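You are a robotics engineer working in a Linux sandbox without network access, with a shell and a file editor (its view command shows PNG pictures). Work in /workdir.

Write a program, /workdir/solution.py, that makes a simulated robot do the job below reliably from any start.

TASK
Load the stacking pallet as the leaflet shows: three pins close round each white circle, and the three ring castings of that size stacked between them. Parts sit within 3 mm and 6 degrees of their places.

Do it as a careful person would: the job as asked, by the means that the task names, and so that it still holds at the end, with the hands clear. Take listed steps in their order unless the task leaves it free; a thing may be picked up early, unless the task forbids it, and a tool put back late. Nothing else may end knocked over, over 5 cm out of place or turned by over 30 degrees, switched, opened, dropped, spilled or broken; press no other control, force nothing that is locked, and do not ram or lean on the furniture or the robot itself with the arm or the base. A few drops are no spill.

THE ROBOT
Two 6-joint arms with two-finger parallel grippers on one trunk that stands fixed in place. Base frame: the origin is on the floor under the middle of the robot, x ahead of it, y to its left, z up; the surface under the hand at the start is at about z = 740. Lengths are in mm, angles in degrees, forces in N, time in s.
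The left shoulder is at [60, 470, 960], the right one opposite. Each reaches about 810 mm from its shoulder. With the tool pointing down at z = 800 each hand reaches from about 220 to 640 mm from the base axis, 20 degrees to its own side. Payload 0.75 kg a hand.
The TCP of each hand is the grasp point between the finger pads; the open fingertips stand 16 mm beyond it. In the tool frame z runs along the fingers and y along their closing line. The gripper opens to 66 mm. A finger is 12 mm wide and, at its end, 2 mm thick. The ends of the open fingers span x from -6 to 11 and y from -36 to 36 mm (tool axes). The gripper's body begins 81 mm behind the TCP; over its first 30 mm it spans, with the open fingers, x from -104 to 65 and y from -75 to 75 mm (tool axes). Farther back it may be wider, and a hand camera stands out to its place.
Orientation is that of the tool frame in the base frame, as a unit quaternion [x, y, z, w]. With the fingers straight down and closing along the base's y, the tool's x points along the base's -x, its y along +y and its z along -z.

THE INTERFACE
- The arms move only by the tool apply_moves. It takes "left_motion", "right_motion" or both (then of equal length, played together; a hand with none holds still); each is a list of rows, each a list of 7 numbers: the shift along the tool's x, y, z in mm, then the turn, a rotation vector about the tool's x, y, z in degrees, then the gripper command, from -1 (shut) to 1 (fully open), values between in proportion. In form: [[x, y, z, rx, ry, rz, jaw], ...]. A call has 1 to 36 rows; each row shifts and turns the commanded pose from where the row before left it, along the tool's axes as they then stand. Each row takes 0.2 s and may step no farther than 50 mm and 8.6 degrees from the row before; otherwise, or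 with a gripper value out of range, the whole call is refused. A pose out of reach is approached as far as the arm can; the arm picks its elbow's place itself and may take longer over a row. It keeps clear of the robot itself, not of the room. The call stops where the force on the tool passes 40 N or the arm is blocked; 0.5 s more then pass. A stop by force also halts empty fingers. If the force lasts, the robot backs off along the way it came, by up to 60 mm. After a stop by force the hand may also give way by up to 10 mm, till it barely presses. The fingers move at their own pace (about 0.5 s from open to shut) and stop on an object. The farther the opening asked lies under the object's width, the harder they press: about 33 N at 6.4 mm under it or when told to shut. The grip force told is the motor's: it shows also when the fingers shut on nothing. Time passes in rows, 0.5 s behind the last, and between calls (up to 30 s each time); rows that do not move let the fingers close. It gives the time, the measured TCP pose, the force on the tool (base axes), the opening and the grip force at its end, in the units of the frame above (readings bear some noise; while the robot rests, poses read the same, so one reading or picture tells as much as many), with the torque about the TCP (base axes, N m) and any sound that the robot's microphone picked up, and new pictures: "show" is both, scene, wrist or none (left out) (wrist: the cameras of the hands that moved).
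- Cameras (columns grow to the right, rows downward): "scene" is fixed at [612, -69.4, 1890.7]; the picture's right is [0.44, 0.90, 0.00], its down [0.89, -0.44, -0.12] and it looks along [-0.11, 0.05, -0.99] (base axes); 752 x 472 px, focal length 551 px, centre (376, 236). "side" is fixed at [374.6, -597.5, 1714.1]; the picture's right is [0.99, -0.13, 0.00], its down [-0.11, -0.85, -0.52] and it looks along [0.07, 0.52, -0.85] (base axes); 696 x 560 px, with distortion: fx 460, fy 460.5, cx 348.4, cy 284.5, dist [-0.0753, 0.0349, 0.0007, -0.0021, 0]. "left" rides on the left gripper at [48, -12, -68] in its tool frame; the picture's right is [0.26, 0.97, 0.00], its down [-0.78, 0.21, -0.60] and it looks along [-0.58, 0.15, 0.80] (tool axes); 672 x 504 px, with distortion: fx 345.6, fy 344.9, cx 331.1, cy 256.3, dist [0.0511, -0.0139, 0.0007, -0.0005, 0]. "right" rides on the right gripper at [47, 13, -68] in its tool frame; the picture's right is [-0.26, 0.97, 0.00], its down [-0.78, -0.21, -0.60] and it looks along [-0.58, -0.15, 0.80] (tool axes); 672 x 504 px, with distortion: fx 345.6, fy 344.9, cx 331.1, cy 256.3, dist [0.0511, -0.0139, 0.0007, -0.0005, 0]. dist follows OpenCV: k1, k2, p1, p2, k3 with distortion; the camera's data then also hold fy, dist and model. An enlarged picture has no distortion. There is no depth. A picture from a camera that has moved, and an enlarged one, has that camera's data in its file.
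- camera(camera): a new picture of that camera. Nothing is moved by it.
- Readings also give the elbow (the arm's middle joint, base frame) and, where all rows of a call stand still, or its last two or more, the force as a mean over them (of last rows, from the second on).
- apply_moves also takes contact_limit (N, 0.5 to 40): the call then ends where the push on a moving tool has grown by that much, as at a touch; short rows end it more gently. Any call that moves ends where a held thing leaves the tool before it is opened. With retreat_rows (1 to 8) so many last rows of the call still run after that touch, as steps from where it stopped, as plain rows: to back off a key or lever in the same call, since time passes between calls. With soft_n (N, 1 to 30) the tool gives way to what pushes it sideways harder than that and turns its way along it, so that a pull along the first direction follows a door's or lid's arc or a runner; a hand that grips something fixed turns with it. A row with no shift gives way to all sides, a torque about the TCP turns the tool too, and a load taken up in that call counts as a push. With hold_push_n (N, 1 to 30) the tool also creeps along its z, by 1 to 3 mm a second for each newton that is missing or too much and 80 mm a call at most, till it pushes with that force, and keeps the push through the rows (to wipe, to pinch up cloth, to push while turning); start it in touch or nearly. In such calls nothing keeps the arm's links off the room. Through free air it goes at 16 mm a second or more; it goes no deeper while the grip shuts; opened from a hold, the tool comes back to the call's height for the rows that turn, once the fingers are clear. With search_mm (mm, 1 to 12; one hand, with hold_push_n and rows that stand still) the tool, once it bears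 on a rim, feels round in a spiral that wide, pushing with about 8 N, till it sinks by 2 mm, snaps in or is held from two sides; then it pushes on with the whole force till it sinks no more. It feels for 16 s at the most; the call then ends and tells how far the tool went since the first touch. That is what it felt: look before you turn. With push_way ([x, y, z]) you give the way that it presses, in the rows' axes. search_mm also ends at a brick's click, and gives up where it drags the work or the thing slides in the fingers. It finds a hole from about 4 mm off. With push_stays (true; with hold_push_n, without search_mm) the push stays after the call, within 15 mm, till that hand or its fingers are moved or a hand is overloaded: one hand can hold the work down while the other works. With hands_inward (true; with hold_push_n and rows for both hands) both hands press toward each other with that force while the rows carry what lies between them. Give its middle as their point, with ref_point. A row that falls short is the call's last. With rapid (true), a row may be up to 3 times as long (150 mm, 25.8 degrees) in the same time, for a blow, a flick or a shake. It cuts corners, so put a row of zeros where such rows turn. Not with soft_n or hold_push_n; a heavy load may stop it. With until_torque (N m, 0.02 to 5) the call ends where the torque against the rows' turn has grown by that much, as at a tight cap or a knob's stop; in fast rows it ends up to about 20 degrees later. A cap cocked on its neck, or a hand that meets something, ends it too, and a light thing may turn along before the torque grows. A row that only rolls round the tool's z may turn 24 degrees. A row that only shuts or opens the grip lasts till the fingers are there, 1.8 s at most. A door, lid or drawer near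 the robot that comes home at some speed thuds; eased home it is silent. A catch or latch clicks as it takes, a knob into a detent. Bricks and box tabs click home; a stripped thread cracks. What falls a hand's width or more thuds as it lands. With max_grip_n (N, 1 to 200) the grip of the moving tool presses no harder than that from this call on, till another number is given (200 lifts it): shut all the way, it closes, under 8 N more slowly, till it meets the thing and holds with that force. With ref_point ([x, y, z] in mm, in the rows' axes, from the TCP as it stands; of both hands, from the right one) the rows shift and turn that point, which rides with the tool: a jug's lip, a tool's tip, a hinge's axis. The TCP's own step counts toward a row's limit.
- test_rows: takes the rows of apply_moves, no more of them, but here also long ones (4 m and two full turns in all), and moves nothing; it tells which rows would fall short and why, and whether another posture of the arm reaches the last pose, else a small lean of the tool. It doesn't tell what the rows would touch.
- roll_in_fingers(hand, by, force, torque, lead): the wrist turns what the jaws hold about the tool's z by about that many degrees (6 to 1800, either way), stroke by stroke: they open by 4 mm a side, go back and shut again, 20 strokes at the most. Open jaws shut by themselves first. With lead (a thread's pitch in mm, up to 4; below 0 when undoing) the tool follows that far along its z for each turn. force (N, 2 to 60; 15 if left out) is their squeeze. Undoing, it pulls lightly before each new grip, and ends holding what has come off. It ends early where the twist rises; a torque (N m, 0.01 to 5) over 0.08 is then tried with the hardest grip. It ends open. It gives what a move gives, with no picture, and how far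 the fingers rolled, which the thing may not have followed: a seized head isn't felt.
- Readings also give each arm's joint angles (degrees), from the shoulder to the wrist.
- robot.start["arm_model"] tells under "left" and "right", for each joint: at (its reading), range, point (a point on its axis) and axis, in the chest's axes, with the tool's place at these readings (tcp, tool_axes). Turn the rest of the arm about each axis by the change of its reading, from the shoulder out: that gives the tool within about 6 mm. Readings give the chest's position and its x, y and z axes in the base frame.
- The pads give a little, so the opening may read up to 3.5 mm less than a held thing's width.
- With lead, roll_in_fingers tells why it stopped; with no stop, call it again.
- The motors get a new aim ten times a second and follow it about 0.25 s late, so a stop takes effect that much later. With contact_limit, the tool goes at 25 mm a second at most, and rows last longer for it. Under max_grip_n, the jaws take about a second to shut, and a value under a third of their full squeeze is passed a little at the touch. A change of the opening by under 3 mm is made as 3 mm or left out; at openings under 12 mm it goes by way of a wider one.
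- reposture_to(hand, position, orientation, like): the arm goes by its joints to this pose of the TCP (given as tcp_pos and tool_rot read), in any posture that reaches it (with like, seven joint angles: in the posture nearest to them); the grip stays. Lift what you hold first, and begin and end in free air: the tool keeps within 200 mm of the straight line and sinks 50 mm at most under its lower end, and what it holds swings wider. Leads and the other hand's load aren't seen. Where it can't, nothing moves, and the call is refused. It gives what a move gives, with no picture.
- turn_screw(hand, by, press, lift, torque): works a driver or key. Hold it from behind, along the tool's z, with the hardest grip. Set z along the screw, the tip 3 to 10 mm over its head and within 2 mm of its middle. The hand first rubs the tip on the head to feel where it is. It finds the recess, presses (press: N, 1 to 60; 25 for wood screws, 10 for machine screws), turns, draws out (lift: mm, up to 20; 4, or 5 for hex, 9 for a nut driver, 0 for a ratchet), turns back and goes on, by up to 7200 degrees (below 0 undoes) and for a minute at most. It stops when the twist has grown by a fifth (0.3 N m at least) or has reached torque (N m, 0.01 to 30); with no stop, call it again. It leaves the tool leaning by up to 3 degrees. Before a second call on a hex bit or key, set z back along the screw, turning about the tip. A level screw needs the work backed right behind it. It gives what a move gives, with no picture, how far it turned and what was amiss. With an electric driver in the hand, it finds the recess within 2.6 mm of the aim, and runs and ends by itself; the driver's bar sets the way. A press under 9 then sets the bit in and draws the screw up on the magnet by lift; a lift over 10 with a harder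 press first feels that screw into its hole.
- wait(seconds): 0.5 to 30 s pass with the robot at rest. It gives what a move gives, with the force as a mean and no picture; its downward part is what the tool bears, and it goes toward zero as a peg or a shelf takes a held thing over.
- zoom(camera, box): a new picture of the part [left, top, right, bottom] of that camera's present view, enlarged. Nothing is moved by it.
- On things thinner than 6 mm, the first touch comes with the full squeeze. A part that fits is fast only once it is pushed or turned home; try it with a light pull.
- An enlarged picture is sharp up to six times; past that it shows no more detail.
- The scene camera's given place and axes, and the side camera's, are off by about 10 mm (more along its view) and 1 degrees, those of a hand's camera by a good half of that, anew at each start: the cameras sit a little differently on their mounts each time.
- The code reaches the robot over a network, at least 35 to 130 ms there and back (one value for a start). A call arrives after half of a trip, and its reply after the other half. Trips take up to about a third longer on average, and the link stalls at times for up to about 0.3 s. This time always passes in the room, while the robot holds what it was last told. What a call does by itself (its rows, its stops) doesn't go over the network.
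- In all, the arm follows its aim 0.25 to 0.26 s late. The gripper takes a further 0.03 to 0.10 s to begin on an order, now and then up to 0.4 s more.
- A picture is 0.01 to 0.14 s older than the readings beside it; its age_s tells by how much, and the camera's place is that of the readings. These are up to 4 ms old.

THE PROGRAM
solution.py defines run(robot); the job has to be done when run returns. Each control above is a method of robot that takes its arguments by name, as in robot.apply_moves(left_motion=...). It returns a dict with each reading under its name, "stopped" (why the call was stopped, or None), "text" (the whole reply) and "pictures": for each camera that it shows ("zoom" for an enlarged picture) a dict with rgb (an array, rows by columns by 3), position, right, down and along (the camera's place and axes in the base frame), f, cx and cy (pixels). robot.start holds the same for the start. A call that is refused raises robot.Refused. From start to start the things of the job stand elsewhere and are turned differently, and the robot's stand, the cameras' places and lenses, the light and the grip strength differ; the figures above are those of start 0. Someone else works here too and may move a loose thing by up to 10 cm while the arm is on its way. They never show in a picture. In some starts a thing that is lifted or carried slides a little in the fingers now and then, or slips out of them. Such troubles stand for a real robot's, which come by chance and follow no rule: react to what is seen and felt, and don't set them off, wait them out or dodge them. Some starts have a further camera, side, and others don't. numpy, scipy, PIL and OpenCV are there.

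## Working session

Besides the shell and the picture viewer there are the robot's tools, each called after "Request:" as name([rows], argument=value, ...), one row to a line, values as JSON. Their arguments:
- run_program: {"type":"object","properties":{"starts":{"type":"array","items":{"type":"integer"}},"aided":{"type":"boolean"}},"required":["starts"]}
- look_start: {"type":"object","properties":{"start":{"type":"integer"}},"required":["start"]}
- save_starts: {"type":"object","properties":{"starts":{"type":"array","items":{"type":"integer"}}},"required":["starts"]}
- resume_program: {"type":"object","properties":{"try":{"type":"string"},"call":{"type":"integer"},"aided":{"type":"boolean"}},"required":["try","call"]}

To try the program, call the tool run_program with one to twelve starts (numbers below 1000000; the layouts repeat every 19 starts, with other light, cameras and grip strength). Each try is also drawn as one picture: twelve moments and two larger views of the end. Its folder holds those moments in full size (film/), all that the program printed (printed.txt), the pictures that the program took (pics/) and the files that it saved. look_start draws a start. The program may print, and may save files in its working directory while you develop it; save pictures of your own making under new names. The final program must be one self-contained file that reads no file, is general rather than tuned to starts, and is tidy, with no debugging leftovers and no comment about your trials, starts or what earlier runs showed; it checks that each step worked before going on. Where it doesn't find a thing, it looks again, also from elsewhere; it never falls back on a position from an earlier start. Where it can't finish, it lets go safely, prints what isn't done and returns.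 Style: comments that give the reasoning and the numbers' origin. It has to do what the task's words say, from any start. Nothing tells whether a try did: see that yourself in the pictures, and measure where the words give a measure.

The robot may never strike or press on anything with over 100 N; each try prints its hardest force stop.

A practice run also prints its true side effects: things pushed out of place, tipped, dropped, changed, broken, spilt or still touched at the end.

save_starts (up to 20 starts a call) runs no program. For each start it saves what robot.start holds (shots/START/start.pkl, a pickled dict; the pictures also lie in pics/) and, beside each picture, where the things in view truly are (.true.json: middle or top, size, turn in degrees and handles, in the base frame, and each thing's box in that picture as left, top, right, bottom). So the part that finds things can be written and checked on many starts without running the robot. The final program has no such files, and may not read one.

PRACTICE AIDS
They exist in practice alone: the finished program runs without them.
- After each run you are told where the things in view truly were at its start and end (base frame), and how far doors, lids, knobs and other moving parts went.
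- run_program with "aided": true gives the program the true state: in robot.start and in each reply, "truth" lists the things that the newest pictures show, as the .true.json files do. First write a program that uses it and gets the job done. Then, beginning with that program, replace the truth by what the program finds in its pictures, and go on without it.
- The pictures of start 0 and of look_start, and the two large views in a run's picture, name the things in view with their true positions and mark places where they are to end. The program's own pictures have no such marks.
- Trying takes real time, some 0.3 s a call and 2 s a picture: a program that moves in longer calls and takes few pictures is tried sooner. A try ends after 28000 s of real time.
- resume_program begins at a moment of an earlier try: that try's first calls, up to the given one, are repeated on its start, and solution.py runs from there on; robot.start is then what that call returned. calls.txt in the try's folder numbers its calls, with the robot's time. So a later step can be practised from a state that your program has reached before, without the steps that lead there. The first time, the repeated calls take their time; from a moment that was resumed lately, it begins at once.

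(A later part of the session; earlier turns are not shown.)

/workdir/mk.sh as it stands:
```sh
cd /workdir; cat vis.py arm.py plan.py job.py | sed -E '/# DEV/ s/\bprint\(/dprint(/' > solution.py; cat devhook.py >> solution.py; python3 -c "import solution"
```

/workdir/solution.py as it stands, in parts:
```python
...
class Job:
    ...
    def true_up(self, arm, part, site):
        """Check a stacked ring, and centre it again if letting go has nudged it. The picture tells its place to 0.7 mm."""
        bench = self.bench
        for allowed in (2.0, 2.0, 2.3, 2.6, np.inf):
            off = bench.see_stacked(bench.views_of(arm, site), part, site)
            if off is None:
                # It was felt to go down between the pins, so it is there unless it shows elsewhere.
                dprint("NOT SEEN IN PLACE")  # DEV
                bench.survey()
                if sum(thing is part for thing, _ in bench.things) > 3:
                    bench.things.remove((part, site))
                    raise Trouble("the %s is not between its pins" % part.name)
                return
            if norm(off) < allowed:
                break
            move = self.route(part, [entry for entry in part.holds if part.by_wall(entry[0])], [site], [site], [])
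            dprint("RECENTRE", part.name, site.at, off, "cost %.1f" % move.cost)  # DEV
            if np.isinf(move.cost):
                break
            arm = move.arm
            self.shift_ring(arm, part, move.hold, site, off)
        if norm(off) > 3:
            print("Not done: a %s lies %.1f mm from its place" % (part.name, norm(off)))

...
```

```bash
cd /workdir && sed -n 420,790p vis.py
```

```text
    spots = []
    for level in (0.35, 0.6):
        for contour in cv2.findContours((depth > level).astype(np.uint8), cv2.RETR_LIST, cv2.CHAIN_APPROX_NONE)[0]:
            if len(contour) >= 10:
                centre, axes, _ = cv2.fitEllipse(contour)
                round_enough = cv2.contourArea(contour) > 0.85 * np.pi / 4 * axes[0] * axes[1] and axes[0] > 0.2 * axes[1]
                if round_enough and all(norm(np.subtract(centre, s[:2])) > s[2] / 2 for s in spots):
                    spots.append([*centre, axes[1]])
    return np.array(spots).reshape(-1, 3)


def match_holes(pic, prior, doubt, holes):
    """Try each dark spot as each hole near it; return the pose that explains most spots, or None."""
    spots = dark_spots(pic)
    if len(spots) < 3:
        return None
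    best, best_score = None, 2.0
    expected = apply(prior, holes)
    rays = pic.rays(spots[:, :2])
    both_ways = np.tile(np.eye(2), (len(holes), 1))
    for hole, point in zip(holes, expected):
        if not pic.visible(pic.project(point), -40):
            continue
        way = point / norm(point)
        gate = (5 + 2.5 * np.sqrt(np.trace(carried(shift(-hole), doubt)[3:, 3:]))) / norm(point)
        for ray in rays[rays @ way > np.cos(gate)]:
            T = pose(turn_onto(way, ray), 0) @ prior
            for reach in (9.0, 6.0, 3.0):
                points = apply(T, holes)
                per_mm = pic.f[0] / np.maximum(points[:, 2], 1)
                gap = norm(pic.project(points)[:, None] - spots[:, :2]) / per_mm[:, None]
                gap[np.abs(np.log(spots[:, 2] / (2 * HOLE_R * per_mm[:, None]))) > 0.6] = np.inf
                near = gap.min(1) < reach
                if near.sum() < 3:
                    break
                matches = (np.repeat(holes, 2, 0), np.repeat(spots[gap.argmin(1), :2], 2, 0), both_ways, np.repeat(near / 2, 2))
                T, r, _ = solve_pose(pic, T, matches, prior, doubt, 3 * reach, rounds=2)
            else:
                d = difference(prior, T)
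                score = np.sum(near / (1 + (norm(r.reshape(-1, 2)) / per_mm) ** 2)) - 0.05 * d @ np.linalg.solve(doubt, d)
                if score > best_score:
                    best, best_score = T, score
    return best


def white_line(pic):
    def response(read, per_mm):
        half = LINE_WIDTH / 2 * per_mm + 1.0
        middle = (read(pic.light, 0.0) + read(pic.light, half / 2) + read(pic.light, -half / 2)) / 3
        a, b = read(pic.light, half + 1), read(pic.light, -half - 1)
        return middle - (a + b) / 2 - 0.5 * np.maximum(np.abs(a - b) - 0.06, 0) * 2
    return response


def fit_pallet(pic, T, prior, doubt, holes, reaches=(6, 3, 2)):
    """Refine the pallet's pose (to camera) on its white circles, the rims of these holes and its edges."""
    circles = join([circle_outline(c, r - LINE_WIDTH / 2, 72) for c, r in zip(CIRCLES, RING_R)])
    rims = join([circle_outline(h, HOLE_R, 20) for h in holes])
    # The far half of a chamfer faces the camera and may be as light as the top: there the dark begins 1 mm lower and farther in.
    sight = rims[0] - inv(T)[:3, 3]
    facing = np.sum(sight * rims[1], 1) / norm(sight)
    rims[0] = rims[0] - np.outer(facing > 0, Z) - rims[1] * (facing > 0)[:, None]
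    weight = np.where(facing < -0.15, 0.5, 0.1)

    def search(T, reach):
        return join([search_across(pic, T, circles, reach, white_line(pic), 0.03),
                     search_across(pic, T, rims, reach, rise(pic.light), 0.12, weight),
                     search_across(pic, T, slab_outline(PALLET_BOX, PALLET_H, inv(T)[:3, 3]), reach, rise(pic.green), 0.06, 0.15)])

    return fit_outline(pic, T, search, prior, doubt, reaches)


# ----------------------------------------------------------------------------
# Loose things on the green mat
# ----------------------------------------------------------------------------

def mat_map(pic, pixels, seen):
    """+1 where the plan view shows something other than the mat, -1 on the mat, 0 where unseen."""
    green = pic.sample(pic.green, pixels)
    # The mat is the greenest thing about, by 0.25 to 0.45; its level changes with the light, so take it from nearby.
    smooth = cv2.blur(np.where(seen, green, -1).astype(np.float32), (5, 5))
    mat = cv2.blur(cv2.dilate(smooth, np.ones((71, 71), np.uint8)), (21, 21))
    return (np.clip((mat - 0.19 - green) / 0.07, -1, 1) * seen).astype(np.float32)


def stamp_grid(half, step):
    line = np.arange(-int(half / step), int(half / step) + 1) * step
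    return np.stack(np.meshgrid(line, line, indexing="ij"), -1)


def find_leaflet(pic, camera):
    """The middle of the foot of the leaflet's stand, with x away from the robot; None if it isn't seen."""
    step = 4.0
    xs, ys = np.arange(560, 1000, step), np.arange(-500, 500, step)
    pixels, seen = pic.plan_view(inv(camera) @ shift(Z * TABLE_Z), xs, ys)
    pale = pic.sample(pic.rgb.min(2), pixels) * seen
    white = cv2.morphologyEx((pale > 0.75 * np.percentile(pale, 99)).astype(np.uint8), cv2.MORPH_CLOSE, np.ones((3, 3), np.uint8))
    white = cv2.morphologyEx(white, cv2.MORPH_OPEN, np.ones((2, 2), np.uint8))
    for contour in sorted(cv2.findContours(white, cv2.RETR_EXTERNAL, cv2.CHAIN_APPROX_NONE)[0], key=cv2.contourArea)[-1:]:
        corners = cv2.approxPolyDP(cv2.convexHull(contour), 3, True)[:, 0, ::-1] * step + [xs[0], ys[0]]
        sides = [(a, b) for a, b in zip(corners, np.roll(corners, 1, 0)) if abs(b[1] - a[1]) > 300]
        for a, b in sorted(sides, key=lambda side: side[0][0] + side[1][0])[:1]:
            return flat_pose(*(a + b) / 2, TABLE_Z, -np.arctan((b[0] - a[0]) / (b[1] - a[1])))
    return None


def find_block(pic, camera, centre, reach, pallet):
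    """The block's rough pose within `reach` of centre, as a wooden square with mat round it; and how well it fits."""
    step, z = 2.0, TABLE_Z + BLOCK_H / 2
    xs, ys = (np.arange(c - reach - 90, c + reach + 90, step) for c in centre[:2])
    pixels, seen = pic.plan_view(inv(camera) @ shift(Z * z), xs, ys)
    grid = np.stack([*np.meshgrid(xs, ys, indexing="ij"), np.full(seen.shape, z)], -1)
    seen = seen & (box_gap(apply(inv(pallet), grid)[..., :2], PALLET_BOX) > 8)
    other = mat_map(pic, pixels, seen)
    # The robot and its plate aren't green either, but they are darker than the mat.
    light = pic.sample(pic.light, pixels)
    if np.any(other < 0):
        other[(other > 0) & (light < np.median(light[other < 0]) - 0.25)] = 0
    yaws = np.radians(np.arange(-45, 45, 2.0))
    stamps = []
    for yaw in yaws:
        d = np.abs(stamp_grid(116, step) @ rot(Z * yaw)[:2, :2]).max(-1) - BLOCK_HALF
        stamps.append(np.where(d < 0, np.where(d > -20, 1.0, 0.3), -1.0 * (d < 18)))
    score, i, j, n = best_placing(other, stamps)
    return flat_pose(xs[i], ys[j], TABLE_Z + BLOCK_H, yaws[n]), score / np.abs(stamps[n]).sum()


def box_gap(xy, box):
    return norm(np.maximum(np.maximum(box[0] - xy, xy - box[1]), 0))


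def fit_block(pic, T, prior, doubt, reaches):
    def search(T, reach):
        return search_across(pic, T, slab_outline(BLOCK_BOX, BLOCK_H, inv(T)[:3, 3]), reach, rise(pic.green), 0.06)

    return fit_outline(pic, T, search, prior, doubt, reaches)


OUTER, BORE, RIM = range(3)


def ring_outline(size, eye_point, n=60):
    """A ring's edges as seen from this point (above it) of its frame, and their kinds.

    OUTER and BORE edges lie against what is behind the ring. A RIM parts the top's chamfer from the darker wall below it.
    """
    parts = []
    for radius, sign, kind, count in ((RING_R[size], 1, OUTER, n), (BORE_R[size], -1, BORE, n * 2 // 3)):
        radial, _, along = circle_outline([0, 0, 0], 1.0, count)
        # The wall's corners from the top down; the edge is the corner that reaches farthest out in the view.
        radii = radius - sign * np.array([TOP_CHAMFER, 0, 0, FOOT_CHAMFER])
        heights = np.array([0, -TOP_CHAMFER, FOOT_CHAMFER - RING_H, -RING_H])
        reach = sign * (radii - (radial @ eye_point)[:, None]) / np.maximum(eye_point[2] - heights, 1)
        corner = reach.argmax(1)
        points = radial * radii[corner, None] + np.outer(heights[corner], Z)
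        # Out of the metal, square to the line of sight.
        out = np.cross(along, points - eye_point)
        out *= (np.sign(np.sum(out * (points - radial * (radius - 6 * sign) + Z * RING_H / 2), 1)) / norm(out))[:, None]
        # An edge of the bore counts only where the line of sight passes the bore's other end too.
        sight = points - eye_point
        other_end = eye_point + sight * ((heights[np.where(corner > 1, 1, 2)] - eye_point[2]) / sight[:, 2])[:, None]
        parts.append(select([points, out, along, np.full(count, kind)], (norm(other_end[:, :2]) < radius - 1) | (sign > 0)))
        wall_shows = sign * (radial @ eye_point - radius) > 0.1 * eye_point[2]
        parts.append(select([radial * radius - Z * TOP_CHAMFER, np.tile(Z, (count, 1)), along, np.full(count, RIM)], wall_shows))
    *outline, kinds = join(parts)
    return outline, kinds


def ring_edge(pic, kinds, behind):
    """The response to a grey casting's edges. behind: "mat" (greener), "lighter" (or greener), or "anything"."""
    def response(read, per_mm):
        light, green = rise(pic.light)(read, per_mm), rise(pic.green)(read, per_mm)
        against = green if behind == "mat" else np.maximum(light if behind == "lighter" else abs(light), 1.5 * green)
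        return np.where((kinds == RIM).reshape(np.shape(per_mm)), light, against)
    return response


def fit_ring(pic, T, size, prior, doubt, reaches, behind="mat"):
    """Refine a ring's pose (to camera)."""
    def search(T, reach):
        outline, kinds = ring_outline(size, inv(T)[:3, 3])
        # Where the ring stands on something, its shadow blurs the bore's foot.
        keep = (kinds != BORE) | (outline[0][:, 2] > -RING_H / 2) | (behind == "lighter")
        return search_across(pic, T, select(outline, keep), reach, ring_edge(pic, kinds[keep], behind), 0.04)

    return fit_outline(pic, T, search, prior, doubt, reaches)


def find_held_ring(pic, eye, size, hold):
    """The pose (to camera) of the ring in the fingers. It may have slid, swung or tipped about the pads."""
    prior = eye @ inv(hold)
    pads = shift(apply(hold, GRIP_POINT))
    # Sliding along the pads and swinging about the vertical both move it along the fingers' heading.
    moves = np.array([pads @ shift([x, 0, z]) @ twist(np.radians([droop, pitch, 0, 0, 0, 0])) @ inv(pads)
                      for x in np.arange(-9, 9.1, 1.5) for z in np.arange(-7.5, 3.1, 1.5)
                      for droop in (-8, -4, 0, 4, 8) for pitch in (-5, 0, 5)])
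    outline, kinds = ring_outline(size, inv(prior)[:3, 3])
    doubt = carried(pads, spread(np.array([4, 4, 0.1]), np.array([5, 1.5, 3])))
    fits = [fit_ring(pic, T, size, prior, doubt, (12, 6, 3, 2), "lighter")
            for T in (prior, likeliest(pic, prior, outline, moves, ring_edge(pic, kinds, "lighter"), 0.3))]
    return max(fits, key=lambda fit: fit.hits)


def find_stacked_ring(pic, prior, size):
    """The pose (to camera) of a ring between the pins. The edges of the one below may mislead, so all of its play is tried."""
    outline, kinds = ring_outline(size, inv(prior)[:3, 3])
    moves = np.array([shift(p) for p in product(range(-4, 5), range(-4, 5), (-2, 0, 2))])
    doubt = spread(np.array([0.7, 0.7, 0.1]), np.array([3, 3, 1.2]))
    fits = [fit_ring(pic, T, size, prior, doubt, (5, 3, 2), "anything")
            for T in (prior, likeliest(pic, prior, outline, moves, ring_edge(pic, kinds, "anything"), 0.2))]
    return max(fits, key=lambda fit: fit.hits)


def ring_candidates(pic, camera, xs, ys, size):
    """Places where a ring of this size may lie, the likeliest first."""
    step, radius, bore = xs[1] - xs[0], RING_R[size], BORE_R[size]
    pixels, seen = pic.plan_view(inv(camera) @ shift(Z * (TABLE_Z + RING_H / 2)), xs, ys)
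    d = norm(stamp_grid(radius + 18, step))
    zones = [np.abs(d - (radius + bore) / 2) < 5, d < bore - 7, np.abs(d - radius - 11) < 5]
    stamp = sum(zone * share / zone.sum() for zone, share in zip(zones, (0.5, -0.25, -0.25)))
    score = cv2.filter2D(mat_map(pic, pixels, seen), -1, stamp.astype(np.float32), borderType=cv2.BORDER_CONSTANT)
    peak = np.argwhere((score >= cv2.dilate(score, np.ones((15, 15), np.uint8))) & (score > 0.3))
    found = []
    for i, j in sorted(peak.tolist(), key=lambda ij: -score[ij[0], ij[1]]):
        if all(np.hypot(xs[i] - T[0, 3], ys[j] - T[1, 3]) > 20 for T in found):
            found.append(flat_pose(xs[i], ys[j], TABLE_Z + RING_H))
    return found


def find_rings(pic, camera):
    """All rings that lie on the mat in a far view, as (size, middle of the top face)."""
    xs, ys = np.arange(200, 950, 2.0), np.arange(-750, 750, 2.0)
    fits = []
    for size in range(3):
        for guess in ring_candidates(pic, camera, xs, ys, size):
            prior = inv(camera) @ guess
            fit = fit_ring(pic, prior, size, prior, spread(0.05, np.array([5, 5, 1])), (3, 2, 1.5))
            if fit.share > 0.7 and fit.hits > 45:
                fits.append((fit.share, size, (camera @ fit.pose)[:3, 3]))
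    rings = []
    for _, size, p in sorted(fits, key=lambda fit: -fit[0]):
        if all(norm(p - q) > 40 for _, q in rings):
            rings.append((size, p))
    return rings


# ----------------------------------------------------------------------------
# Pins
# ----------------------------------------------------------------------------

def pin_outline(eye_point, spigot=True):
    """A pin's silhouette and top face as seen from this point of its frame; without the spigot if that is in a hole."""
    bearing, distance = np.degrees(np.arctan2(eye_point[1], eye_point[0])), norm(eye_point[:2])
    stretches = [(0, PIN_TOP_R, -PIN_CONE, PIN_R, 5), (-PIN_CONE, PIN_R, -PIN_ABOVE, PIN_R, 20)]
    # Rims: height, radius, and the bearings from the camera's that show.
    top = np.arange(-60, 61, 20)
    rims = [(0, PIN_TOP_R, np.r_[top, top + 180] if eye_point[2] > 0.2 * distance else top),
            (-PIN_ABOVE, PIN_R, np.array([-80, -65, -50, 50, 65, 80]) + 180 * (eye_point[2] < -PIN_ABOVE))]
    if spigot:
        stretches.append((-PIN_ABOVE - 3, SPIGOT_R, -PIN_LENGTH, SPIGOT_R, 6))
        rims.append((-PIN_LENGTH, SPIGOT_R, np.arange(-60, 61, 15) + 180 * (eye_point[2] < -PIN_LENGTH)))
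    parts = []
    for z0, r0, z1, r1, n in stretches:
        cosine = (r0 + (r1 - r0) * (eye_point[2] - z0) / (z1 - z0)) / distance
        if abs(cosine) < 1:
            for out in around(1, bearing + np.degrees(np.arccos(cosine)) * np.array([1, -1])):
                parts.append(line_outline(out * r0 + Z * z0, out * r1 + Z * z1, out, n))
    for z, radius, degrees in rims:
        parts.append((around(radius, bearing + degrees) + Z * z, around(1, bearing + degrees), around(1, bearing + degrees + 90)))
    return join(parts)


def fit_pin(pic, T, prior, doubt, reaches, spigot=True, edge=any_edge):
    """Refine a pin's pose (to camera). Upright, it mirrors what is round it, so its edges may be of any sign."""
    def search(T, reach):
        return search_across(pic, T, pin_outline(inv(T)[:3, 3], spigot), reach, edge(pic), 0.025)

    return fit_outline(pic, T, search, prior, doubt, reaches)


def leaning(heading, lean):
    """A turn that leans z toward this heading and keeps y level."""
    return pose(rot(Z * heading) @ rot(Y * lean), 0)


def search_pin(pic, prior, degrees, mm, lying, count=1500):
    """Find a pin whose pose is known only to these standard errors (about its middle), by trying poses drawn from them."""
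    middle, doubt = shift(-Z * PIN_LENGTH / 2), spread(np.array(degrees), np.array(mm))
    outline, edge = pin_outline(inv(prior)[:3, 3], lying), grey_edge if lying else any_edge
    fits = []
    for steps in np.random.default_rng(0).normal(0, np.diag(doubt) ** 0.5, (4, count, 6)):
        moves = np.tile(np.eye(4), (count, 1, 1))
        moves[:, :3, :3], moves[:, :3, 3] = Rotation.from_rotvec(steps[:, :3]).as_matrix(), steps[:, 3:]
        T = likeliest(pic, prior, outline, middle @ moves @ inv(middle), edge(pic), 0.15)
        fits.append(fit_pin(pic, T, prior, carried(middle, doubt), (8, 4, 2.5), lying, edge))
    return max(fits, key=lambda fit: fit.hits)


def bar_candidates(pic, camera, xs, ys, z):
    """Where two straight edges run a pin's width apart at about this height: (point, heading), the clearest first."""
    pixels, seen = pic.plan_view(inv(camera) @ shift(Z * z), xs, ys)
    slopes = np.array([np.gradient(cv2.GaussianBlur(pic.sample(image, pixels), (0, 0), 1.5)) for image in (pic.green, -1.5 * pic.blue)])
    headings, scores = np.radians(np.arange(0, 180, 4)), []
    for heading in headings:
        u, v = np.moveaxis(stamp_grid(24, 1.0) @ rot(Z * heading)[:2, :2], -1, 0)
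        across = np.cos(heading) * slopes[:, 1] - np.sin(heading) * slopes[:, 0]
        sides = []
        for side in (1, -1):
            # As in grey_edge; a clear edge rises by 0.02 a millimetre.
            edge = np.clip((side * across).max(0) / 0.02, 0, 1) * seen
            stamp = (abs(u) < 21) * np.maximum(1.2 - abs(v - side * (PIN_R - 1)), 0)
            sides.append(cv2.filter2D(edge.astype(np.float32), -1, (stamp / stamp.sum()).astype(np.float32)))
        scores.append(np.minimum(*sides))
    score = np.max(scores, 0)
    found = []
    while len(found) < 10 and score.max() > 0.65:
        i, j = np.unravel_index(score.argmax(), score.shape)
        found.append((np.array([xs[i], ys[j], z]), headings[np.argmax([s[i, j] for s in scores])]))
        score[np.hypot(xs[:, None] - xs[i], ys - ys[j]) < 25] = 0
    return found


def find_lying_pins(pic, camera, centre, floor):
    """Fits (base frame) of the pins that lie round this point, the best first. floor(point): the height of what is under it."""
    fits = []
    for point, heading in bar_candidates(pic, camera, *(np.arange(c - 170, c + 170) for c in centre[:2]), TABLE_Z + 19):
        sight = point - camera[:3, 3]
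        point = point + sight * (floor(point) + PIN_R - point[2]) / sight[2]
        # Either way round. One end may rest on an edge, but that shows only from near by.
        priors = [shift(point) @ leaning(heading, lean) @ shift(Z * PIN_LENGTH / 2) for lean in (np.pi / 2, -np.pi / 2)]
        fit = max((search_pin(pic, inv(camera) @ T, [3, 2, 0.1], [2, 1.5, 12], True, 800) for T in priors), key=lambda fit: fit.hits)
        fit = search_pin(pic, fit.pose, [2, 2, 0.1], [2, 1, 3], True, 400)
        print("  lying", point, fit.hits, round(fit.share, 2))  # DEV
        # Its shaded side may merge with a board, so half of the outline will do.
        if fit.share > 0.52 and fit.hits > 35:
            fits.append(fit._replace(pose=camera @ fit.pose))
    fits.sort(key=lambda fit: -fit.hits)
    return [fit for k, fit in enumerate(fits) if all(norm((fit.pose - better.pose)[:3, 3]) > 10 for better in fits[:k])]


GRIP_POINT = np.array([4.0, 0.0, 11.0])  # the middle of the pads (tool frame)


def in_middle_plane(held):
    """A pin's pose (tool frame) as the closed fingers make it: in their middle plane."""
    axis = held[:3, 2] * [1, 0, 1] / norm(held[::2, 2])
    return pose(np.column_stack([np.cross(Y, axis), Y, axis]), held[:3, 3] * [1, 0, 1])


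def find_held_pin(pic, eye, hold):
    """The pose (to camera) of the pin in the fingers. It may have turned about the pads, slid along its axis, or lie off their middle."""
    # Only the finger on the camera's side can be in front of the pin. Its top, which tells a slide from a turn, shows between them.
    pic = pic.copy()
    pic.free[:] = 1
    hide_fingers(pic, eye, 2 * PIN_R + 1, [np.sign(inv(eye)[1, 3])])
    held = in_middle_plane(inv(hold))
    depth = apply(inv(held), GRIP_POINT)[2]
    pads, prior = shift(Z * depth), eye @ held
    outline = pin_outline(inv(prior)[:3, 3])
    ends = select(outline, (outline[0][:, 2] < -45) | (outline[0][:, 2] > -PIN_CONE))
    doubt = carried(pads, spread(np.array([1.0, 4, 0.1]), np.array([0.7, 0.4, 1.5])))
    turns = np.array([pads @ pose(rot(Y * turn), 0) for turn in np.radians(np.arange(-20, 20.1))])
    guesses = [prior]
    for points, offsets in ((ends, [0]), (outline, [-4.5, -3, -1.5, 1.5, 3, 4.5])):
        slides = np.array([shift([x, 0, slid - depth]) for x in offsets for slid in np.arange(depth + 2, 6, 0.75)])
        guesses.append(likeliest(pic, prior, points, (turns[:, None] @ slides).reshape(-1, 4, 4), any_edge(pic), 0.15))
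    fits = [fit_pin(pic, T, T, doubt, (5, 3, 2.5)) for T in guesses]
    find_held_pin.both = fits  # DEV
    # Seen nearly end on, these moves look much alike: the less likely one must fit clearly better.
    return fits[np.argmax([fit.hits - handicap for fit, handicap in zip(fits, (0, 5, 9))])]
```

```bash
cd /workdir && sh mk.sh && sed -i 's/for allowed in (2.0, 2.0, 2.3/for allowed in (0.8, 2.0, 2.3/' solution.py && grep -n "for allowed" solution.py
```

```text
2035:        for allowed in (0.8, 2.0, 2.3, 2.6, np.inf):
```

Request:
run_program(starts=[21,22,23,27,28,29,30,31])

```text
start 21: the program ran to its end; ended at 1494 s after 691 calls; force stops 0; side effects: none; picture: runs/027_start21/film.png
truly, at the start (base frame, mm): locating pin middle [347.0, -207.0, 781.0], turned -94.0 degrees; locating pin middle [344.0, -251.0, 781.0], turned -94.0 degrees; locating pin middle [341.0, -295.0, 781.0], turned -94.0 degrees; locating pin middle [391.0, -210.0, 781.0], turned -94.0 degrees; locating pin middle [388.0, -254.0, 781.0], turned -94.0 degrees; locating pin middle [385.0, -298.0, 781.0], turned -94.0 degrees; locating pin middle [435.0, -213.0, 781.0], turned -94.0 degrees; locating pin middle [432.0, -257.0, 781.0], turned -94.0 degrees; locating pin middle [429.0, -301.0, 781.0], turned -94.0 degrees; large ring casting middle [350.0, 234.0, 748.0], turned -67.0 degrees; large ring casting middle [589.0, 408.0, 748.0], turned 7.0 degrees; large ring casting middle [356.0, -442.0, 748.0], turned -62.0 degrees; medium ring casting middle [352.0, 382.0, 748.0], turned -80.0 degrees; medium ring casting middle [489.0, 239.0, 748.0], turned -52.0 degrees; medium ring casting middle [617.0, -410.0, 748.0], turned 1.0 degrees; small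 ring casting middle [704.0, 394.0, 748.0], turned -64.0 degrees
truly, at the end (base frame, mm): locating pin middle [498.0, -44.0, 784.0], turned -157.0 degrees; locating pin middle [558.0, -115.0, 784.0], turned -157.0 degrees; locating pin middle [501.0, -82.0, 784.0], turned -11.0 degrees; locating pin middle [497.0, 33.0, 784.0], turned -146.0 degrees; locating pin middle [564.0, -6.0, 784.0], turned -128.0 degrees; locating pin middle [501.0, -148.0, 784.0], turned -25.0 degrees; locating pin middle [495.0, 156.0, 784.0], turned -49.0 degrees; locating pin middle [495.0, 68.0, 784.0], turned -146.0 degrees; locating pin middle [571.0, 112.0, 784.0], turned -45.0 degrees; large ring casting middle [521.0, 112.0, 788.0], turned 30.0 degrees; large ring casting middle [520.0, 112.0, 772.0], turned -82.0 degrees; large ring casting middle [521.0, 112.0, 804.0], turned -88.0 degrees; medium ring casting middle [520.0, -5.0, 804.0], turned -19.0 degrees; medium ring casting middle [520.0, -4.0, 788.0], turned -8.0 degrees; medium ring casting middle [520.0, -5.0, 772.0], turned 104.0 degrees; small ring casting middle [520.0, -115.0, 788.0], turned -22.0 degrees
Setback: the block is not where it was
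Setback: the block is not where it was
Setback: the block is not where it was
Setback: the block is not where it was
Setback: the block is not where it was
RECENTRE large ring (0, 1) [ 0.8 -0.2 -0. ] cost 0.0
RECENTRE medium ring (1, 0) [ 1.1  0.3 -0. ] cost 7.5
RECENTRE medium ring (1, 1) [-1.   1.2 -0. ] cost 1.4
RECENTRE medium ring (1, 1) [-0.   2.1 -0. ] cost 1.4
RECENTRE medium ring (1, 2) [-1.6 -0.5 -0. ] cost 0.5
RECENTRE medium ring (1, 2) [ 0.9  2.4 -0. ] cost 0.5
RECENTRE small ring (2, 0) [-0.5  0.6 -0. ] cost 0.9
RECENTRE small ring (2, 1) [-1.8 -1.  -0. ] cost 0.6
RECENTRE small ring (2, 2) [-0.9 -0.6  0. ] cost 0.1
END 18

start 22: the program ran to its end; ended at 1430 s after 669 calls; force stops 0; side effects: none; picture: runs/027_start22/film.png
truly, at the start (base frame, mm): locating pin middle [302.0, -293.0, 781.0], turned -65.0 degrees; locating pin middle [320.0, -333.0, 781.0], turned -65.0 degrees; locating pin middle [338.0, -373.0, 781.0], turned -65.0 degrees; locating pin middle [342.0, -275.0, 781.0], turned -65.0 degrees; locating pin middle [360.0, -315.0, 781.0], turned -65.0 degrees; locating pin middle [378.0, -355.0, 781.0], turned -65.0 degrees; locating pin middle [382.0, -257.0, 781.0], turned -65.0 degrees; locating pin middle [400.0, -297.0, 781.0], turned -65.0 degrees; locating pin middle [418.0, -337.0, 781.0], turned -65.0 degrees; large ring casting middle [413.0, 155.0, 748.0], turned -82.0 degrees; large ring casting middle [580.0, 285.0, 748.0], turned -50.0 degrees; large ring casting middle [443.0, -524.0, 748.0], turned 16.0 degrees; medium ring casting middle [406.0, 274.0, 748.0], turned -99.0 degrees; medium ring casting middle [594.0, 138.0, 748.0], turned 98.0 degrees; medium ring casting middle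 [593.0, -533.0, 748.0], turned -22.0 degrees; small ring casting middle [730.0, 266.0, 748.0], turned -72.0 degrees
truly, at the end (base frame, mm): locating pin middle [570.0, 12.0, 784.0], turned 51.0 degrees; locating pin middle [501.0, -248.0, 784.0], turned -66.0 degrees; locating pin middle [564.0, -106.0, 784.0], turned -113.0 degrees; locating pin middle [495.0, 56.0, 784.0], turned 18.0 degrees; locating pin middle [501.0, -182.0, 784.0], turned -24.0 degrees; locating pin middle [498.0, -68.0, 784.0], turned -102.0 degrees; locating pin middle [495.0, -32.0, 784.0], turned 21.0 degrees; locating pin middle [558.0, -215.0, 784.0], turned -30.0 degrees; locating pin middle [498.0, -145.0, 784.0], turned -3.0 degrees; large ring casting middle [520.0, 12.0, 788.0], turned -157.0 degrees; large ring casting middle [520.0, 12.0, 772.0], turned 3.0 degrees; large ring casting middle [519.0, 12.0, 804.0], turned -4.0 degrees; medium ring casting middle [521.0, -106.0, 788.0], turned -160.0 degrees; medium ring casting middle [521.0, -107.0, 804.0], turned 71.0 degrees; medium ring casting middle [520.0, -106.0, 772.0], turned 56.0 degrees; small ring casting middle [520.0, -216.0, 804.0], turned 150.0 degrees
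Setback: the block is not where it was
Setback: the block is not where it was
RETRY
Setback: the block is not where it was
Setback: the block is not where it was
RECENTRE large ring (0, 0) [-1.1 -0.6 -0. ] cost 3.8
RECENTRE large ring (0, 2) [ 1.1  0.  -0. ] cost 0.3
RECENTRE medium ring (1, 1) [ 0.1  1.1 -0. ] cost 0.1
RECENTRE medium ring (1, 2) [-0.5 -1.2  0. ] cost 0.1
RECENTRE small ring (2, 0) [-1.  -0.7  0. ] cost 0.8
RECENTRE small ring (2, 1) [ 0.6  0.6 -0. ] cost 0.1
END 18

start 23: the program ran to its end; ended at 1240 s after 601 calls; force stops 0; side effects: none; picture: runs/027_start23/film.png
truly, at the start (base frame, mm): locating pin middle [422.0, -195.0, 781.0], turned -108.0 degrees; locating pin middle [409.0, -237.0, 781.0], turned -108.0 degrees; locating pin middle [396.0, -279.0, 781.0], turned -108.0 degrees; locating pin middle [464.0, -208.0, 781.0], turned -108.0 degrees; locating pin middle [451.0, -250.0, 781.0], turned -108.0 degrees; locating pin middle [437.0, -292.0, 781.0], turned -108.0 degrees; locating pin middle [506.0, -222.0, 781.0], turned -108.0 degrees; locating pin middle [493.0, -263.0, 781.0], turned -108.0 degrees; locating pin middle [479.0, -305.0, 781.0], turned -108.0 degrees; large ring casting middle [330.0, 204.0, 748.0], turned 51.0 degrees; large ring casting middle [577.0, 429.0, 748.0], turned -56.0 degrees; large ring casting middle [448.0, -423.0, 748.0], turned -3.0 degrees; medium ring casting middle [350.0, 369.0, 748.0], turned -119.0 degrees; medium ring casting middle [500.0, 295.0, 748.0], turned -60.0 degrees; medium ring casting middle [671.0, -428.0, 748.0], turned -149.0 degrees; small ring casting middle [724.0, 399.0, 748.0], turned -116.0 degrees
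truly, at the end (base frame, mm): locating pin middle [565.0, -6.0, 784.0], turned -34.0 degrees; locating pin middle [501.0, -148.0, 784.0], turned -106.0 degrees; locating pin middle [559.0, -115.0, 784.0], turned -161.0 degrees; locating pin middle [498.0, 33.0, 784.0], turned -21.0 degrees; locating pin middle [501.0, -81.0, 784.0], turned -49.0 degrees; locating pin middle [498.0, -44.0, 784.0], turned -163.0 degrees; locating pin middle [495.0, 69.0, 784.0], turned -144.0 degrees; locating pin middle [495.0, 156.0, 784.0], turned -123.0 degrees; locating pin middle [570.0, 112.0, 784.0], turned -144.0 degrees; large ring casting middle [521.0, 112.0, 788.0], turned -62.0 degrees; large ring casting middle [520.0, 112.0, 772.0], turned -124.0 degrees; large ring casting middle [520.0, 112.0, 804.0], turned 113.0 degrees; medium ring casting middle [519.0, -5.0, 804.0], turned -145.0 degrees; medium ring casting middle [520.0, -6.0, 788.0], turned -153.0 degrees; medium ring casting middle [520.0, -5.0, 772.0], turned -129.0 degrees; small ring casting middle [520.0, -115.0, 804.0], turned 105.0 degrees
Setback: the large ring is not where it was
RECENTRE large ring (0, 1) [ 0.8 -0.9 -0. ] cost 0.1
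RECENTRE medium ring (1, 2) [-0.8  0.3  0. ] cost 0.5
RECENTRE small ring (2, 1) [-0.9  0.5 -0. ] cost 0.5
END 18

start 27: the program ran to its end; ended at 1299 s after 637 calls; force stops 0; side effects: none; picture: runs/027_start27/film.png
truly, at the start (base frame, mm): locating pin middle [337.0, -213.0, 781.0], turned -63.0 degrees; locating pin middle [357.0, -253.0, 781.0], turned -63.0 degrees; locating pin middle [377.0, -292.0, 781.0], turned -63.0 degrees; locating pin middle [376.0, -193.0, 781.0], turned -63.0 degrees; locating pin middle [396.0, -232.0, 781.0], turned -63.0 degrees; locating pin middle [416.0, -272.0, 781.0], turned -63.0 degrees; locating pin middle [415.0, -173.0, 781.0], turned -63.0 degrees; locating pin middle [435.0, -212.0, 781.0], turned -63.0 degrees; locating pin middle [455.0, -251.0, 781.0], turned -63.0 degrees; large ring casting middle [352.0, 166.0, 748.0], turned -173.0 degrees; large ring casting middle [577.0, 427.0, 748.0], turned -44.0 degrees; large ring casting middle [438.0, -430.0, 748.0], turned 6.0 degrees; medium ring casting middle [330.0, 353.0, 748.0], turned -60.0 degrees; medium ring casting middle [501.0, 217.0, 748.0], turned -73.0 degrees; medium ring casting middle [662.0, -398.0, 748.0], turned -10.0 degrees; small ring casting middle [704.0, 414.0, 748.0], turned -64.0 degrees
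truly, at the end (base frame, mm): locating pin middle [497.0, 33.0, 784.0], turned -12.0 degrees; locating pin middle [501.0, -82.0, 784.0], turned 16.0 degrees; locating pin middle [571.0, 112.0, 784.0], turned -79.0 degrees; locating pin middle [498.0, -45.0, 784.0], turned -4.0 degrees; locating pin middle [501.0, -148.0, 784.0], turned -56.0 degrees; locating pin middle [495.0, 155.0, 784.0], turned -127.0 degrees; locating pin middle [558.0, -115.0, 784.0], turned -14.0 degrees; locating pin middle [565.0, -6.0, 784.0], turned -124.0 degrees; locating pin middle [495.0, 69.0, 784.0], turned -83.0 degrees; large ring casting middle [521.0, 111.0, 788.0], turned -92.0 degrees; large ring casting middle [520.0, 111.0, 772.0], turned -111.0 degrees; large ring casting middle [520.0, 112.0, 804.0], turned 101.0 degrees; medium ring casting middle [521.0, -4.0, 804.0], turned -111.0 degrees; medium ring casting middle [520.0, -4.0, 788.0], turned -49.0 degrees; medium ring casting middle [520.0, -4.0, 772.0], turned 20.0 degrees; small ring casting middle [519.0, -114.0, 788.0], turned -21.0 degrees
RETRY
RECENTRE medium ring (1, 0) [-0.5 -1.  -0. ] cost 8.0
RECENTRE medium ring (1, 1) [-1.1  1.  -0. ] cost 1.6
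RECENTRE medium ring (1, 2) [ 1.1 -2.3 -0. ] cost 0.5
RECENTRE medium ring (1, 2) [ 0.8  1.9 -0. ] cost 0.5
RECENTRE small ring (2, 1) [-0.7 -0.4 -0. ] cost 0.6
RECENTRE small ring (2, 2) [-1.6 -0.9 -0. ] cost 0.1
END 18

start 28: the program ran to its end; ended at 2776 s after 1335 calls; force stops 0; side effects: none; picture: runs/027_start28/film.png
truly, at the start (base frame, mm): locating pin middle [318.0, -164.0, 781.0], turned -67.0 degrees; locating pin middle [336.0, -204.0, 781.0], turned -67.0 degrees; locating pin middle [353.0, -245.0, 781.0], turned -67.0 degrees; locating pin middle [359.0, -147.0, 781.0], turned -67.0 degrees; locating pin middle [376.0, -187.0, 781.0], turned -67.0 degrees; locating pin middle [394.0, -227.0, 781.0], turned -67.0 degrees; locating pin middle [399.0, -129.0, 781.0], turned -67.0 degrees; locating pin middle [417.0, -170.0, 781.0], turned -67.0 degrees; locating pin middle [434.0, -210.0, 781.0], turned -67.0 degrees; large ring casting middle [408.0, 264.0, 748.0], turned -116.0 degrees; large ring casting middle [575.0, 414.0, 748.0], turned -17.0 degrees; large ring casting middle [384.0, -369.0, 748.0], turned 12.0 degrees; medium ring casting middle [347.0, 390.0, 748.0], turned -100.0 degrees; medium ring casting middle [535.0, 245.0, 748.0], turned -20.0 degrees; medium ring casting middle [646.0, -385.0, 748.0], turned -123.0 degrees; small ring casting middle [714.0, 420.0, 748.0], turned -74.0 degrees
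truly, at the end (base frame, mm): locating pin middle [495.0, 68.0, 784.0], turned 27.0 degrees; locating pin middle [565.0, -6.0, 784.0], turned -34.0 degrees; locating pin middle [558.0, -115.0, 784.0], turned -10.0 degrees; locating pin middle [495.0, 156.0, 784.0], turned -66.0 degrees; locating pin middle [498.0, 33.0, 784.0], turned -12.0 degrees; locating pin middle [501.0, -81.0, 784.0], turned -4.0 degrees; locating pin middle [570.0, 112.0, 784.0], turned -60.0 degrees; locating pin middle [498.0, -44.0, 784.0], turned -11.0 degrees; locating pin middle [501.0, -148.0, 784.0], turned -61.0 degrees; large ring casting middle [520.0, 112.0, 788.0], turned -41.0 degrees; large ring casting middle [520.0, 113.0, 772.0], turned -112.0 degrees; large ring casting middle [521.0, 112.0, 804.0], turned 121.0 degrees; medium ring casting middle [361.0, -74.0, 748.0], turned -68.0 degrees; medium ring casting middle [520.0, -6.0, 788.0], turned 3.0 degrees; medium ring casting middle [522.0, -6.0, 772.0], turned -41.0 degrees; small ring casting middle [714.0, 420.0, 748.0], turned -74.0 degrees
Setback: the large ring is not where it was
RECENTRE medium ring (1, 0) [ 1.3 -1.  -0. ] cost 9.2
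CUT left stopped in row 3 (left hand): the held thing left the tool; the commanded pose is now the  [] 0.0 [499.3 -18.3 804.8]
Setback: the medium ring slipped out of the left hand
RETRY
RETRY
RETRY
RETRY
Setback: the medium ring does not go into its place
unload free [355.  75. 756.]
NOT SEEN IN PLACE
RETRY
RETRY
RETRY
RETRY
Setback: the medium ring does not go into its place
unload free [280. -75. 756.]
RETRY
RETRY
RETRY
RETRY
Setback: the medium ring does not go into its place
unload free [355.  75. 756.]
RETRY
RETRY
RETRY
RETRY
Setback: the medium ring does not go into its place
unload free [355.   0. 756.]
RETRY
RETRY
RETRY
RETRY
Setback: the medium ring does not go into its place
unload free [355.   0. 756.]
RETRY
RETRY
RETRY
RETRY
Setback: the medium ring does not go into its place
unload free [280.  75. 756.]
RETRY
RETRY
RETRY
RETRY
Setback: the medium ring does not go into its place
unload free [355.  75. 756.]
RETRY
RETRY
RETRY
RETRY
Setback: the medium ring does not go into its place
unload free [355. -75. 756.]
RETRY
RETRY
RETRY
RETRY
Setback: the medium ring does not go into its place
unload free [355.   0. 756.]
RETRY
RETRY
RETRY
RETRY
Setback: the medium ring does not go into its place
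unload free [280. -75. 756.]
RETRY
RETRY
RETRY
RETRY
Setback: the medium ring does not go into its place
unload free [355.  75. 756.]
RETRY
RETRY
RETRY
RETRY
Setback: the medium ring does not go into its place
unload free [355. -75. 756.]
RETRY
RETRY
RETRY
RETRY
Setback: the medium ring does not go into its place
Stopped: no medium ring came to its place
unload free [355. -75. 756.]
Not done: a medium ring is missing at circle 2
Not done: a medium ring is missing at circle 2
Not done: a small ring is missing at circle 3
Not done: a small ring is missing at circle 3
Not done: a small ring is missing at circle 3
END 13

start 29: the program ran to its end; ended at 1519 s after 739 calls; force stops 0; side effects: none; picture: runs/027_start29/film.png
truly, at the start (base frame, mm): locating pin middle [372.0, -185.0, 781.0], turned -84.0 degrees; locating pin middle [376.0, -229.0, 781.0], turned -84.0 degrees; locating pin middle [380.0, -273.0, 781.0], turned -84.0 degrees; locating pin middle [416.0, -181.0, 781.0], turned -84.0 degrees; locating pin middle [420.0, -225.0, 781.0], turned -84.0 degrees; locating pin middle [424.0, -269.0, 781.0], turned -84.0 degrees; locating pin middle [459.0, -177.0, 781.0], turned -84.0 degrees; locating pin middle [464.0, -221.0, 781.0], turned -84.0 degrees; locating pin middle [468.0, -264.0, 781.0], turned -84.0 degrees; large ring casting middle [408.0, 283.0, 748.0], turned -59.0 degrees; large ring casting middle [577.0, 464.0, 748.0], turned -51.0 degrees; large ring casting middle [470.0, -404.0, 748.0], turned -8.0 degrees; medium ring casting middle [345.0, 435.0, 748.0], turned -70.0 degrees; medium ring casting middle [534.0, 277.0, 748.0], turned -79.0 degrees; medium ring casting middle [593.0, -343.0, 748.0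], turned 18.0 degrees; small ring casting middle [730.0, 465.0, 748.0], turned -84.0 degrees
truly, at the end (base frame, mm): locating pin middle [571.0, 162.0, 784.0], turned 4.0 degrees; locating pin middle [565.0, 44.0, 784.0], turned 58.0 degrees; locating pin middle [558.0, -65.0, 784.0], turned -19.0 degrees; locating pin middle [495.0, 206.0, 784.0], turned -39.0 degrees; locating pin middle [498.0, 82.0, 784.0], turned -10.0 degrees; locating pin middle [501.0, -31.0, 784.0], turned -11.0 degrees; locating pin middle [495.0, 118.0, 784.0], turned -9.0 degrees; locating pin middle [498.0, 5.0, 784.0], turned -11.0 degrees; locating pin middle [501.0, -98.0, 784.0], turned -26.0 degrees; large ring casting middle [520.0, 162.0, 788.0], turned -119.0 degrees; large ring casting middle [520.0, 161.0, 772.0], turned -77.0 degrees; large ring casting middle [521.0, 163.0, 804.0], turned 73.0 degrees; medium ring casting middle [520.0, 44.0, 788.0], turned 155.0 degrees; medium ring casting middle [521.0, 43.0, 772.0], turned -32.0 degrees; medium ring casting middle [521.0, 43.0, 804.0], turned 114.0 degrees; small ring casting middle [518.0, -64.0, 788.0], turned -23.0 degrees
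[355.  -81.2 872.2]
CUT left None ['left hand out of reach, approached as far as the arm can: row 1 (row 1: joint 4, 6 at its end (1 is at the shoulder); short by 9.0 mm and 2.0 degrees)'] 59.4 [371.6 -77.7 799.4]
Setback: the left arm was stopped on its way
unload free [ 330. -100.  756.]
STRAIN left 1.630895035300057 [-60.3  54.4  74.1  -5.2   4.1   5.4] [370.9 -77.8 871.5]
CUT left None ['left hand out of reach, approached as far as the arm can: row 2 (row 2: joint 4, 6 at its end (1 is at the shoulder); short by 25.0 mm and 4.0 degrees)'] 59.4 [398.4 -72.  814.3]
Setback: the left arm was stopped on its way
unload free [ 330. -100.  756.]
STRAIN left 1.630992298186058 [-57.9  53.8  72.8  -5.3   4.1   5. ] [397.8 -72.2 870.3]
CUT left None ['left hand out of reach, approached as far as the arm can: row 1 (row 1: joint 4, 6 at its end (1 is at the shoulder); short by 9.0 mm and 2.0 degrees)'] 59.4 [416.  -67.9 823.5]
Setback: the left arm was stopped on its way
unload free [380. -50. 756.]
STRAIN left 1.67714931425079 [-56.5  53.9  72.   -2.7   3.1   2.6] [415.6 -68.  870.4]
CUT left None ['left hand out of reach, approached as far as the arm can: row 2 (row 2: joint 4, 6 at its end (1 is at the shoulder); short by 22.0 mm and 4.0 degrees)'] 59.4 [439.8 -61.2 835.2]
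Setback: the left arm was stopped on its way
unload free [380. -50. 756.]
STRAIN left 1.6724508192938183 [-54.3  53.9  70.5  -6.5   3.2   6.7] [439.3 -61.4 870.8]
CUT left None ['left hand out of reach, approached as far as the arm can: row 1 (row 1: joint 4, 6 at its end (1 is at the shoulder); short by 15.0 mm and 3.0 degrees)'] 59.4 [448.7 -59.6 842. ]
Setback: the left arm was stopped on its way
unload free [ 330. -100.  756.]
STRAIN left 1.702540916714652 [-53.7  53.7  70.1  -2.8   2.5   3. ] [448.4 -59.7 871.3]
STRAIN left 1.7376195067983664 [-49.8  54.9  66.4 -13.6   1.8  13.4] [335.  -89.1 787.5]
CUT left None ['left hand out of reach, approached as far as the arm can: row 35 (row 35: joint 4, 6 at its end (1 is at the shoulder); short by 9.0 mm and 4.0 degrees)'] 66.0 [ 200.   661.7 1044.8]
Setback: the left arm was stopped on its way
CUT left None ['left hand out of reach, approached as far as the arm can: row 2 (row 2: joint 4, 6 at its end (1 is at the shoulder); short by 7.0 mm and 4.0 degrees)'] 66.0 [ 184.3  663.4 1045.7]
Setback: the left arm was stopped on its way
RECENTRE small ring (2, 2) [-1.3 -0.4 -0. ] cost 0.6
RECENTRE small ring (2, 2) [-1.8 -1.1 -0. ] cost 0.6
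END 18

start 30: the program ran to its end; ended at 1142 s after 544 calls; force stops 0; side effects: none; picture: runs/027_start30/film.png
truly, at the start (base frame, mm): locating pin middle [298.0, -151.0, 781.0], turned -67.0 degrees; locating pin middle [316.0, -192.0, 781.0], turned -67.0 degrees; locating pin middle [333.0, -232.0, 781.0], turned -67.0 degrees; locating pin middle [339.0, -134.0, 781.0], turned -67.0 degrees; locating pin middle [356.0, -174.0, 781.0], turned -67.0 degrees; locating pin middle [374.0, -215.0, 781.0], turned -67.0 degrees; locating pin middle [379.0, -117.0, 781.0], turned -67.0 degrees; locating pin middle [397.0, -157.0, 781.0], turned -67.0 degrees; locating pin middle [414.0, -197.0, 781.0], turned -67.0 degrees; large ring casting middle [381.0, 191.0, 748.0], turned -97.0 degrees; large ring casting middle [583.0, 422.0, 748.0], turned -44.0 degrees; large ring casting middle [459.0, -334.0, 748.0], turned 19.0 degrees; medium ring casting middle [388.0, 355.0, 748.0], turned -80.0 degrees; medium ring casting middle [527.0, 272.0, 748.0], turned -68.0 degrees; medium ring casting middle [693.0, -387.0, 748.0], turned -23.0 degrees; small ring casting middle [735.0, 369.0, 748.0], turned -130.0 degrees
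truly, at the end (base frame, mm): locating pin middle [495.0, 68.0, 784.0], turned 19.0 degrees; locating pin middle [498.0, -44.0, 784.0], turned -10.0 degrees; locating pin middle [501.0, -82.0, 784.0], turned 9.0 degrees; locating pin middle [495.0, 156.0, 784.0], turned -66.0 degrees; locating pin middle [559.0, -115.0, 784.0], turned -17.0 degrees; locating pin middle [501.0, -148.0, 784.0], turned -67.0 degrees; locating pin middle [570.0, 112.0, 784.0], turned -59.0 degrees; locating pin middle [498.0, 33.0, 784.0], turned -133.0 degrees; locating pin middle [565.0, -6.0, 784.0], turned -124.0 degrees; large ring casting middle [520.0, 113.0, 788.0], turned -179.0 degrees; large ring casting middle [520.0, 113.0, 772.0], turned -106.0 degrees; large ring casting middle [520.0, 112.0, 804.0], turned 127.0 degrees; medium ring casting middle [519.0, -5.0, 804.0], turned -177.0 degrees; medium ring casting middle [520.0, -6.0, 788.0], turned -52.0 degrees; medium ring casting middle [519.0, -6.0, 772.0], turned 8.0 degrees; small ring casting middle [520.0, -114.0, 788.0], turned -111.0 degrees
RECENTRE large ring (0, 1) [-0.8 -1.2 -0. ] cost 0.1
RECENTRE medium ring (1, 0) [ 0.1 -0.8 -0. ] cost 8.7
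RECENTRE medium ring (1, 2) [-1.2  1.1 -0. ] cost 0.6
END 18

start 31: the program ran to its end; ended at 1160 s after 567 calls; force stops 0; side effects: none; picture: runs/027_start31/film.png
truly, at the start (base frame, mm): locating pin middle [322.0, -189.0, 781.0], turned -52.0 degrees; locating pin middle [349.0, -224.0, 781.0], turned -52.0 degrees; locating pin middle [376.0, -259.0, 781.0], turned -52.0 degrees; locating pin middle [357.0, -162.0, 781.0], turned -52.0 degrees; locating pin middle [384.0, -197.0, 781.0], turned -52.0 degrees; locating pin middle [411.0, -232.0, 781.0], turned -52.0 degrees; locating pin middle [391.0, -135.0, 781.0], turned -52.0 degrees; locating pin middle [418.0, -170.0, 781.0], turned -52.0 degrees; locating pin middle [445.0, -205.0, 781.0], turned -52.0 degrees; large ring casting middle [379.0, 192.0, 748.0], turned -81.0 degrees; large ring casting middle [579.0, 420.0, 748.0], turned 11.0 degrees; large ring casting middle [373.0, -394.0, 748.0], turned -8.0 degrees; medium ring casting middle [329.0, 325.0, 748.0], turned -116.0 degrees; medium ring casting middle [592.0, 244.0, 748.0], turned -165.0 degrees; medium ring casting middle [607.0, -390.0, 748.0], turned -38.0 degrees; small ring casting middle [762.0, 381.0, 748.0], turned -85.0 degrees
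truly, at the end (base frame, mm): locating pin middle [495.0, 68.0, 784.0], turned 7.0 degrees; locating pin middle [559.0, -115.0, 784.0], turned -118.0 degrees; locating pin middle [498.0, 33.0, 784.0], turned -84.0 degrees; locating pin middle [495.0, 155.0, 784.0], turned -58.0 degrees; locating pin middle [501.0, -82.0, 784.0], turned -103.0 degrees; locating pin middle [498.0, -44.0, 784.0], turned -99.0 degrees; locating pin middle [570.0, 112.0, 784.0], turned 12.0 degrees; locating pin middle [501.0, -148.0, 784.0], turned -61.0 degrees; locating pin middle [564.0, -6.0, 784.0], turned -130.0 degrees; large ring casting middle [521.0, 113.0, 788.0], turned -155.0 degrees; large ring casting middle [520.0, 112.0, 772.0], turned -55.0 degrees; large ring casting middle [520.0, 112.0, 804.0], turned 10.0 degrees; medium ring casting middle [520.0, -4.0, 804.0], turned 0.0 degrees; medium ring casting middle [520.0, -7.0, 788.0], turned -159.0 degrees; medium ring casting middle [520.0, -5.0, 772.0], turned 58.0 degrees; small ring casting middle [522.0, -115.0, 804.0], turned 115.0 degrees
RECENTRE large ring (0, 1) [ 0.2 -0.8 -0. ] cost 0.1
RECENTRE medium ring (1, 0) [ 0.9  0.2 -0. ] cost 8.2
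RECENTRE medium ring (1, 2) [-1.7 -0.  -0. ] cost 0.5
RECENTRE small ring (2, 0) [-0.9 -1.5  0. ] cost 1.2
RECENTRE small ring (2, 2) [-0.5 -0.7 -0. ] cost 0.1
END 18
```

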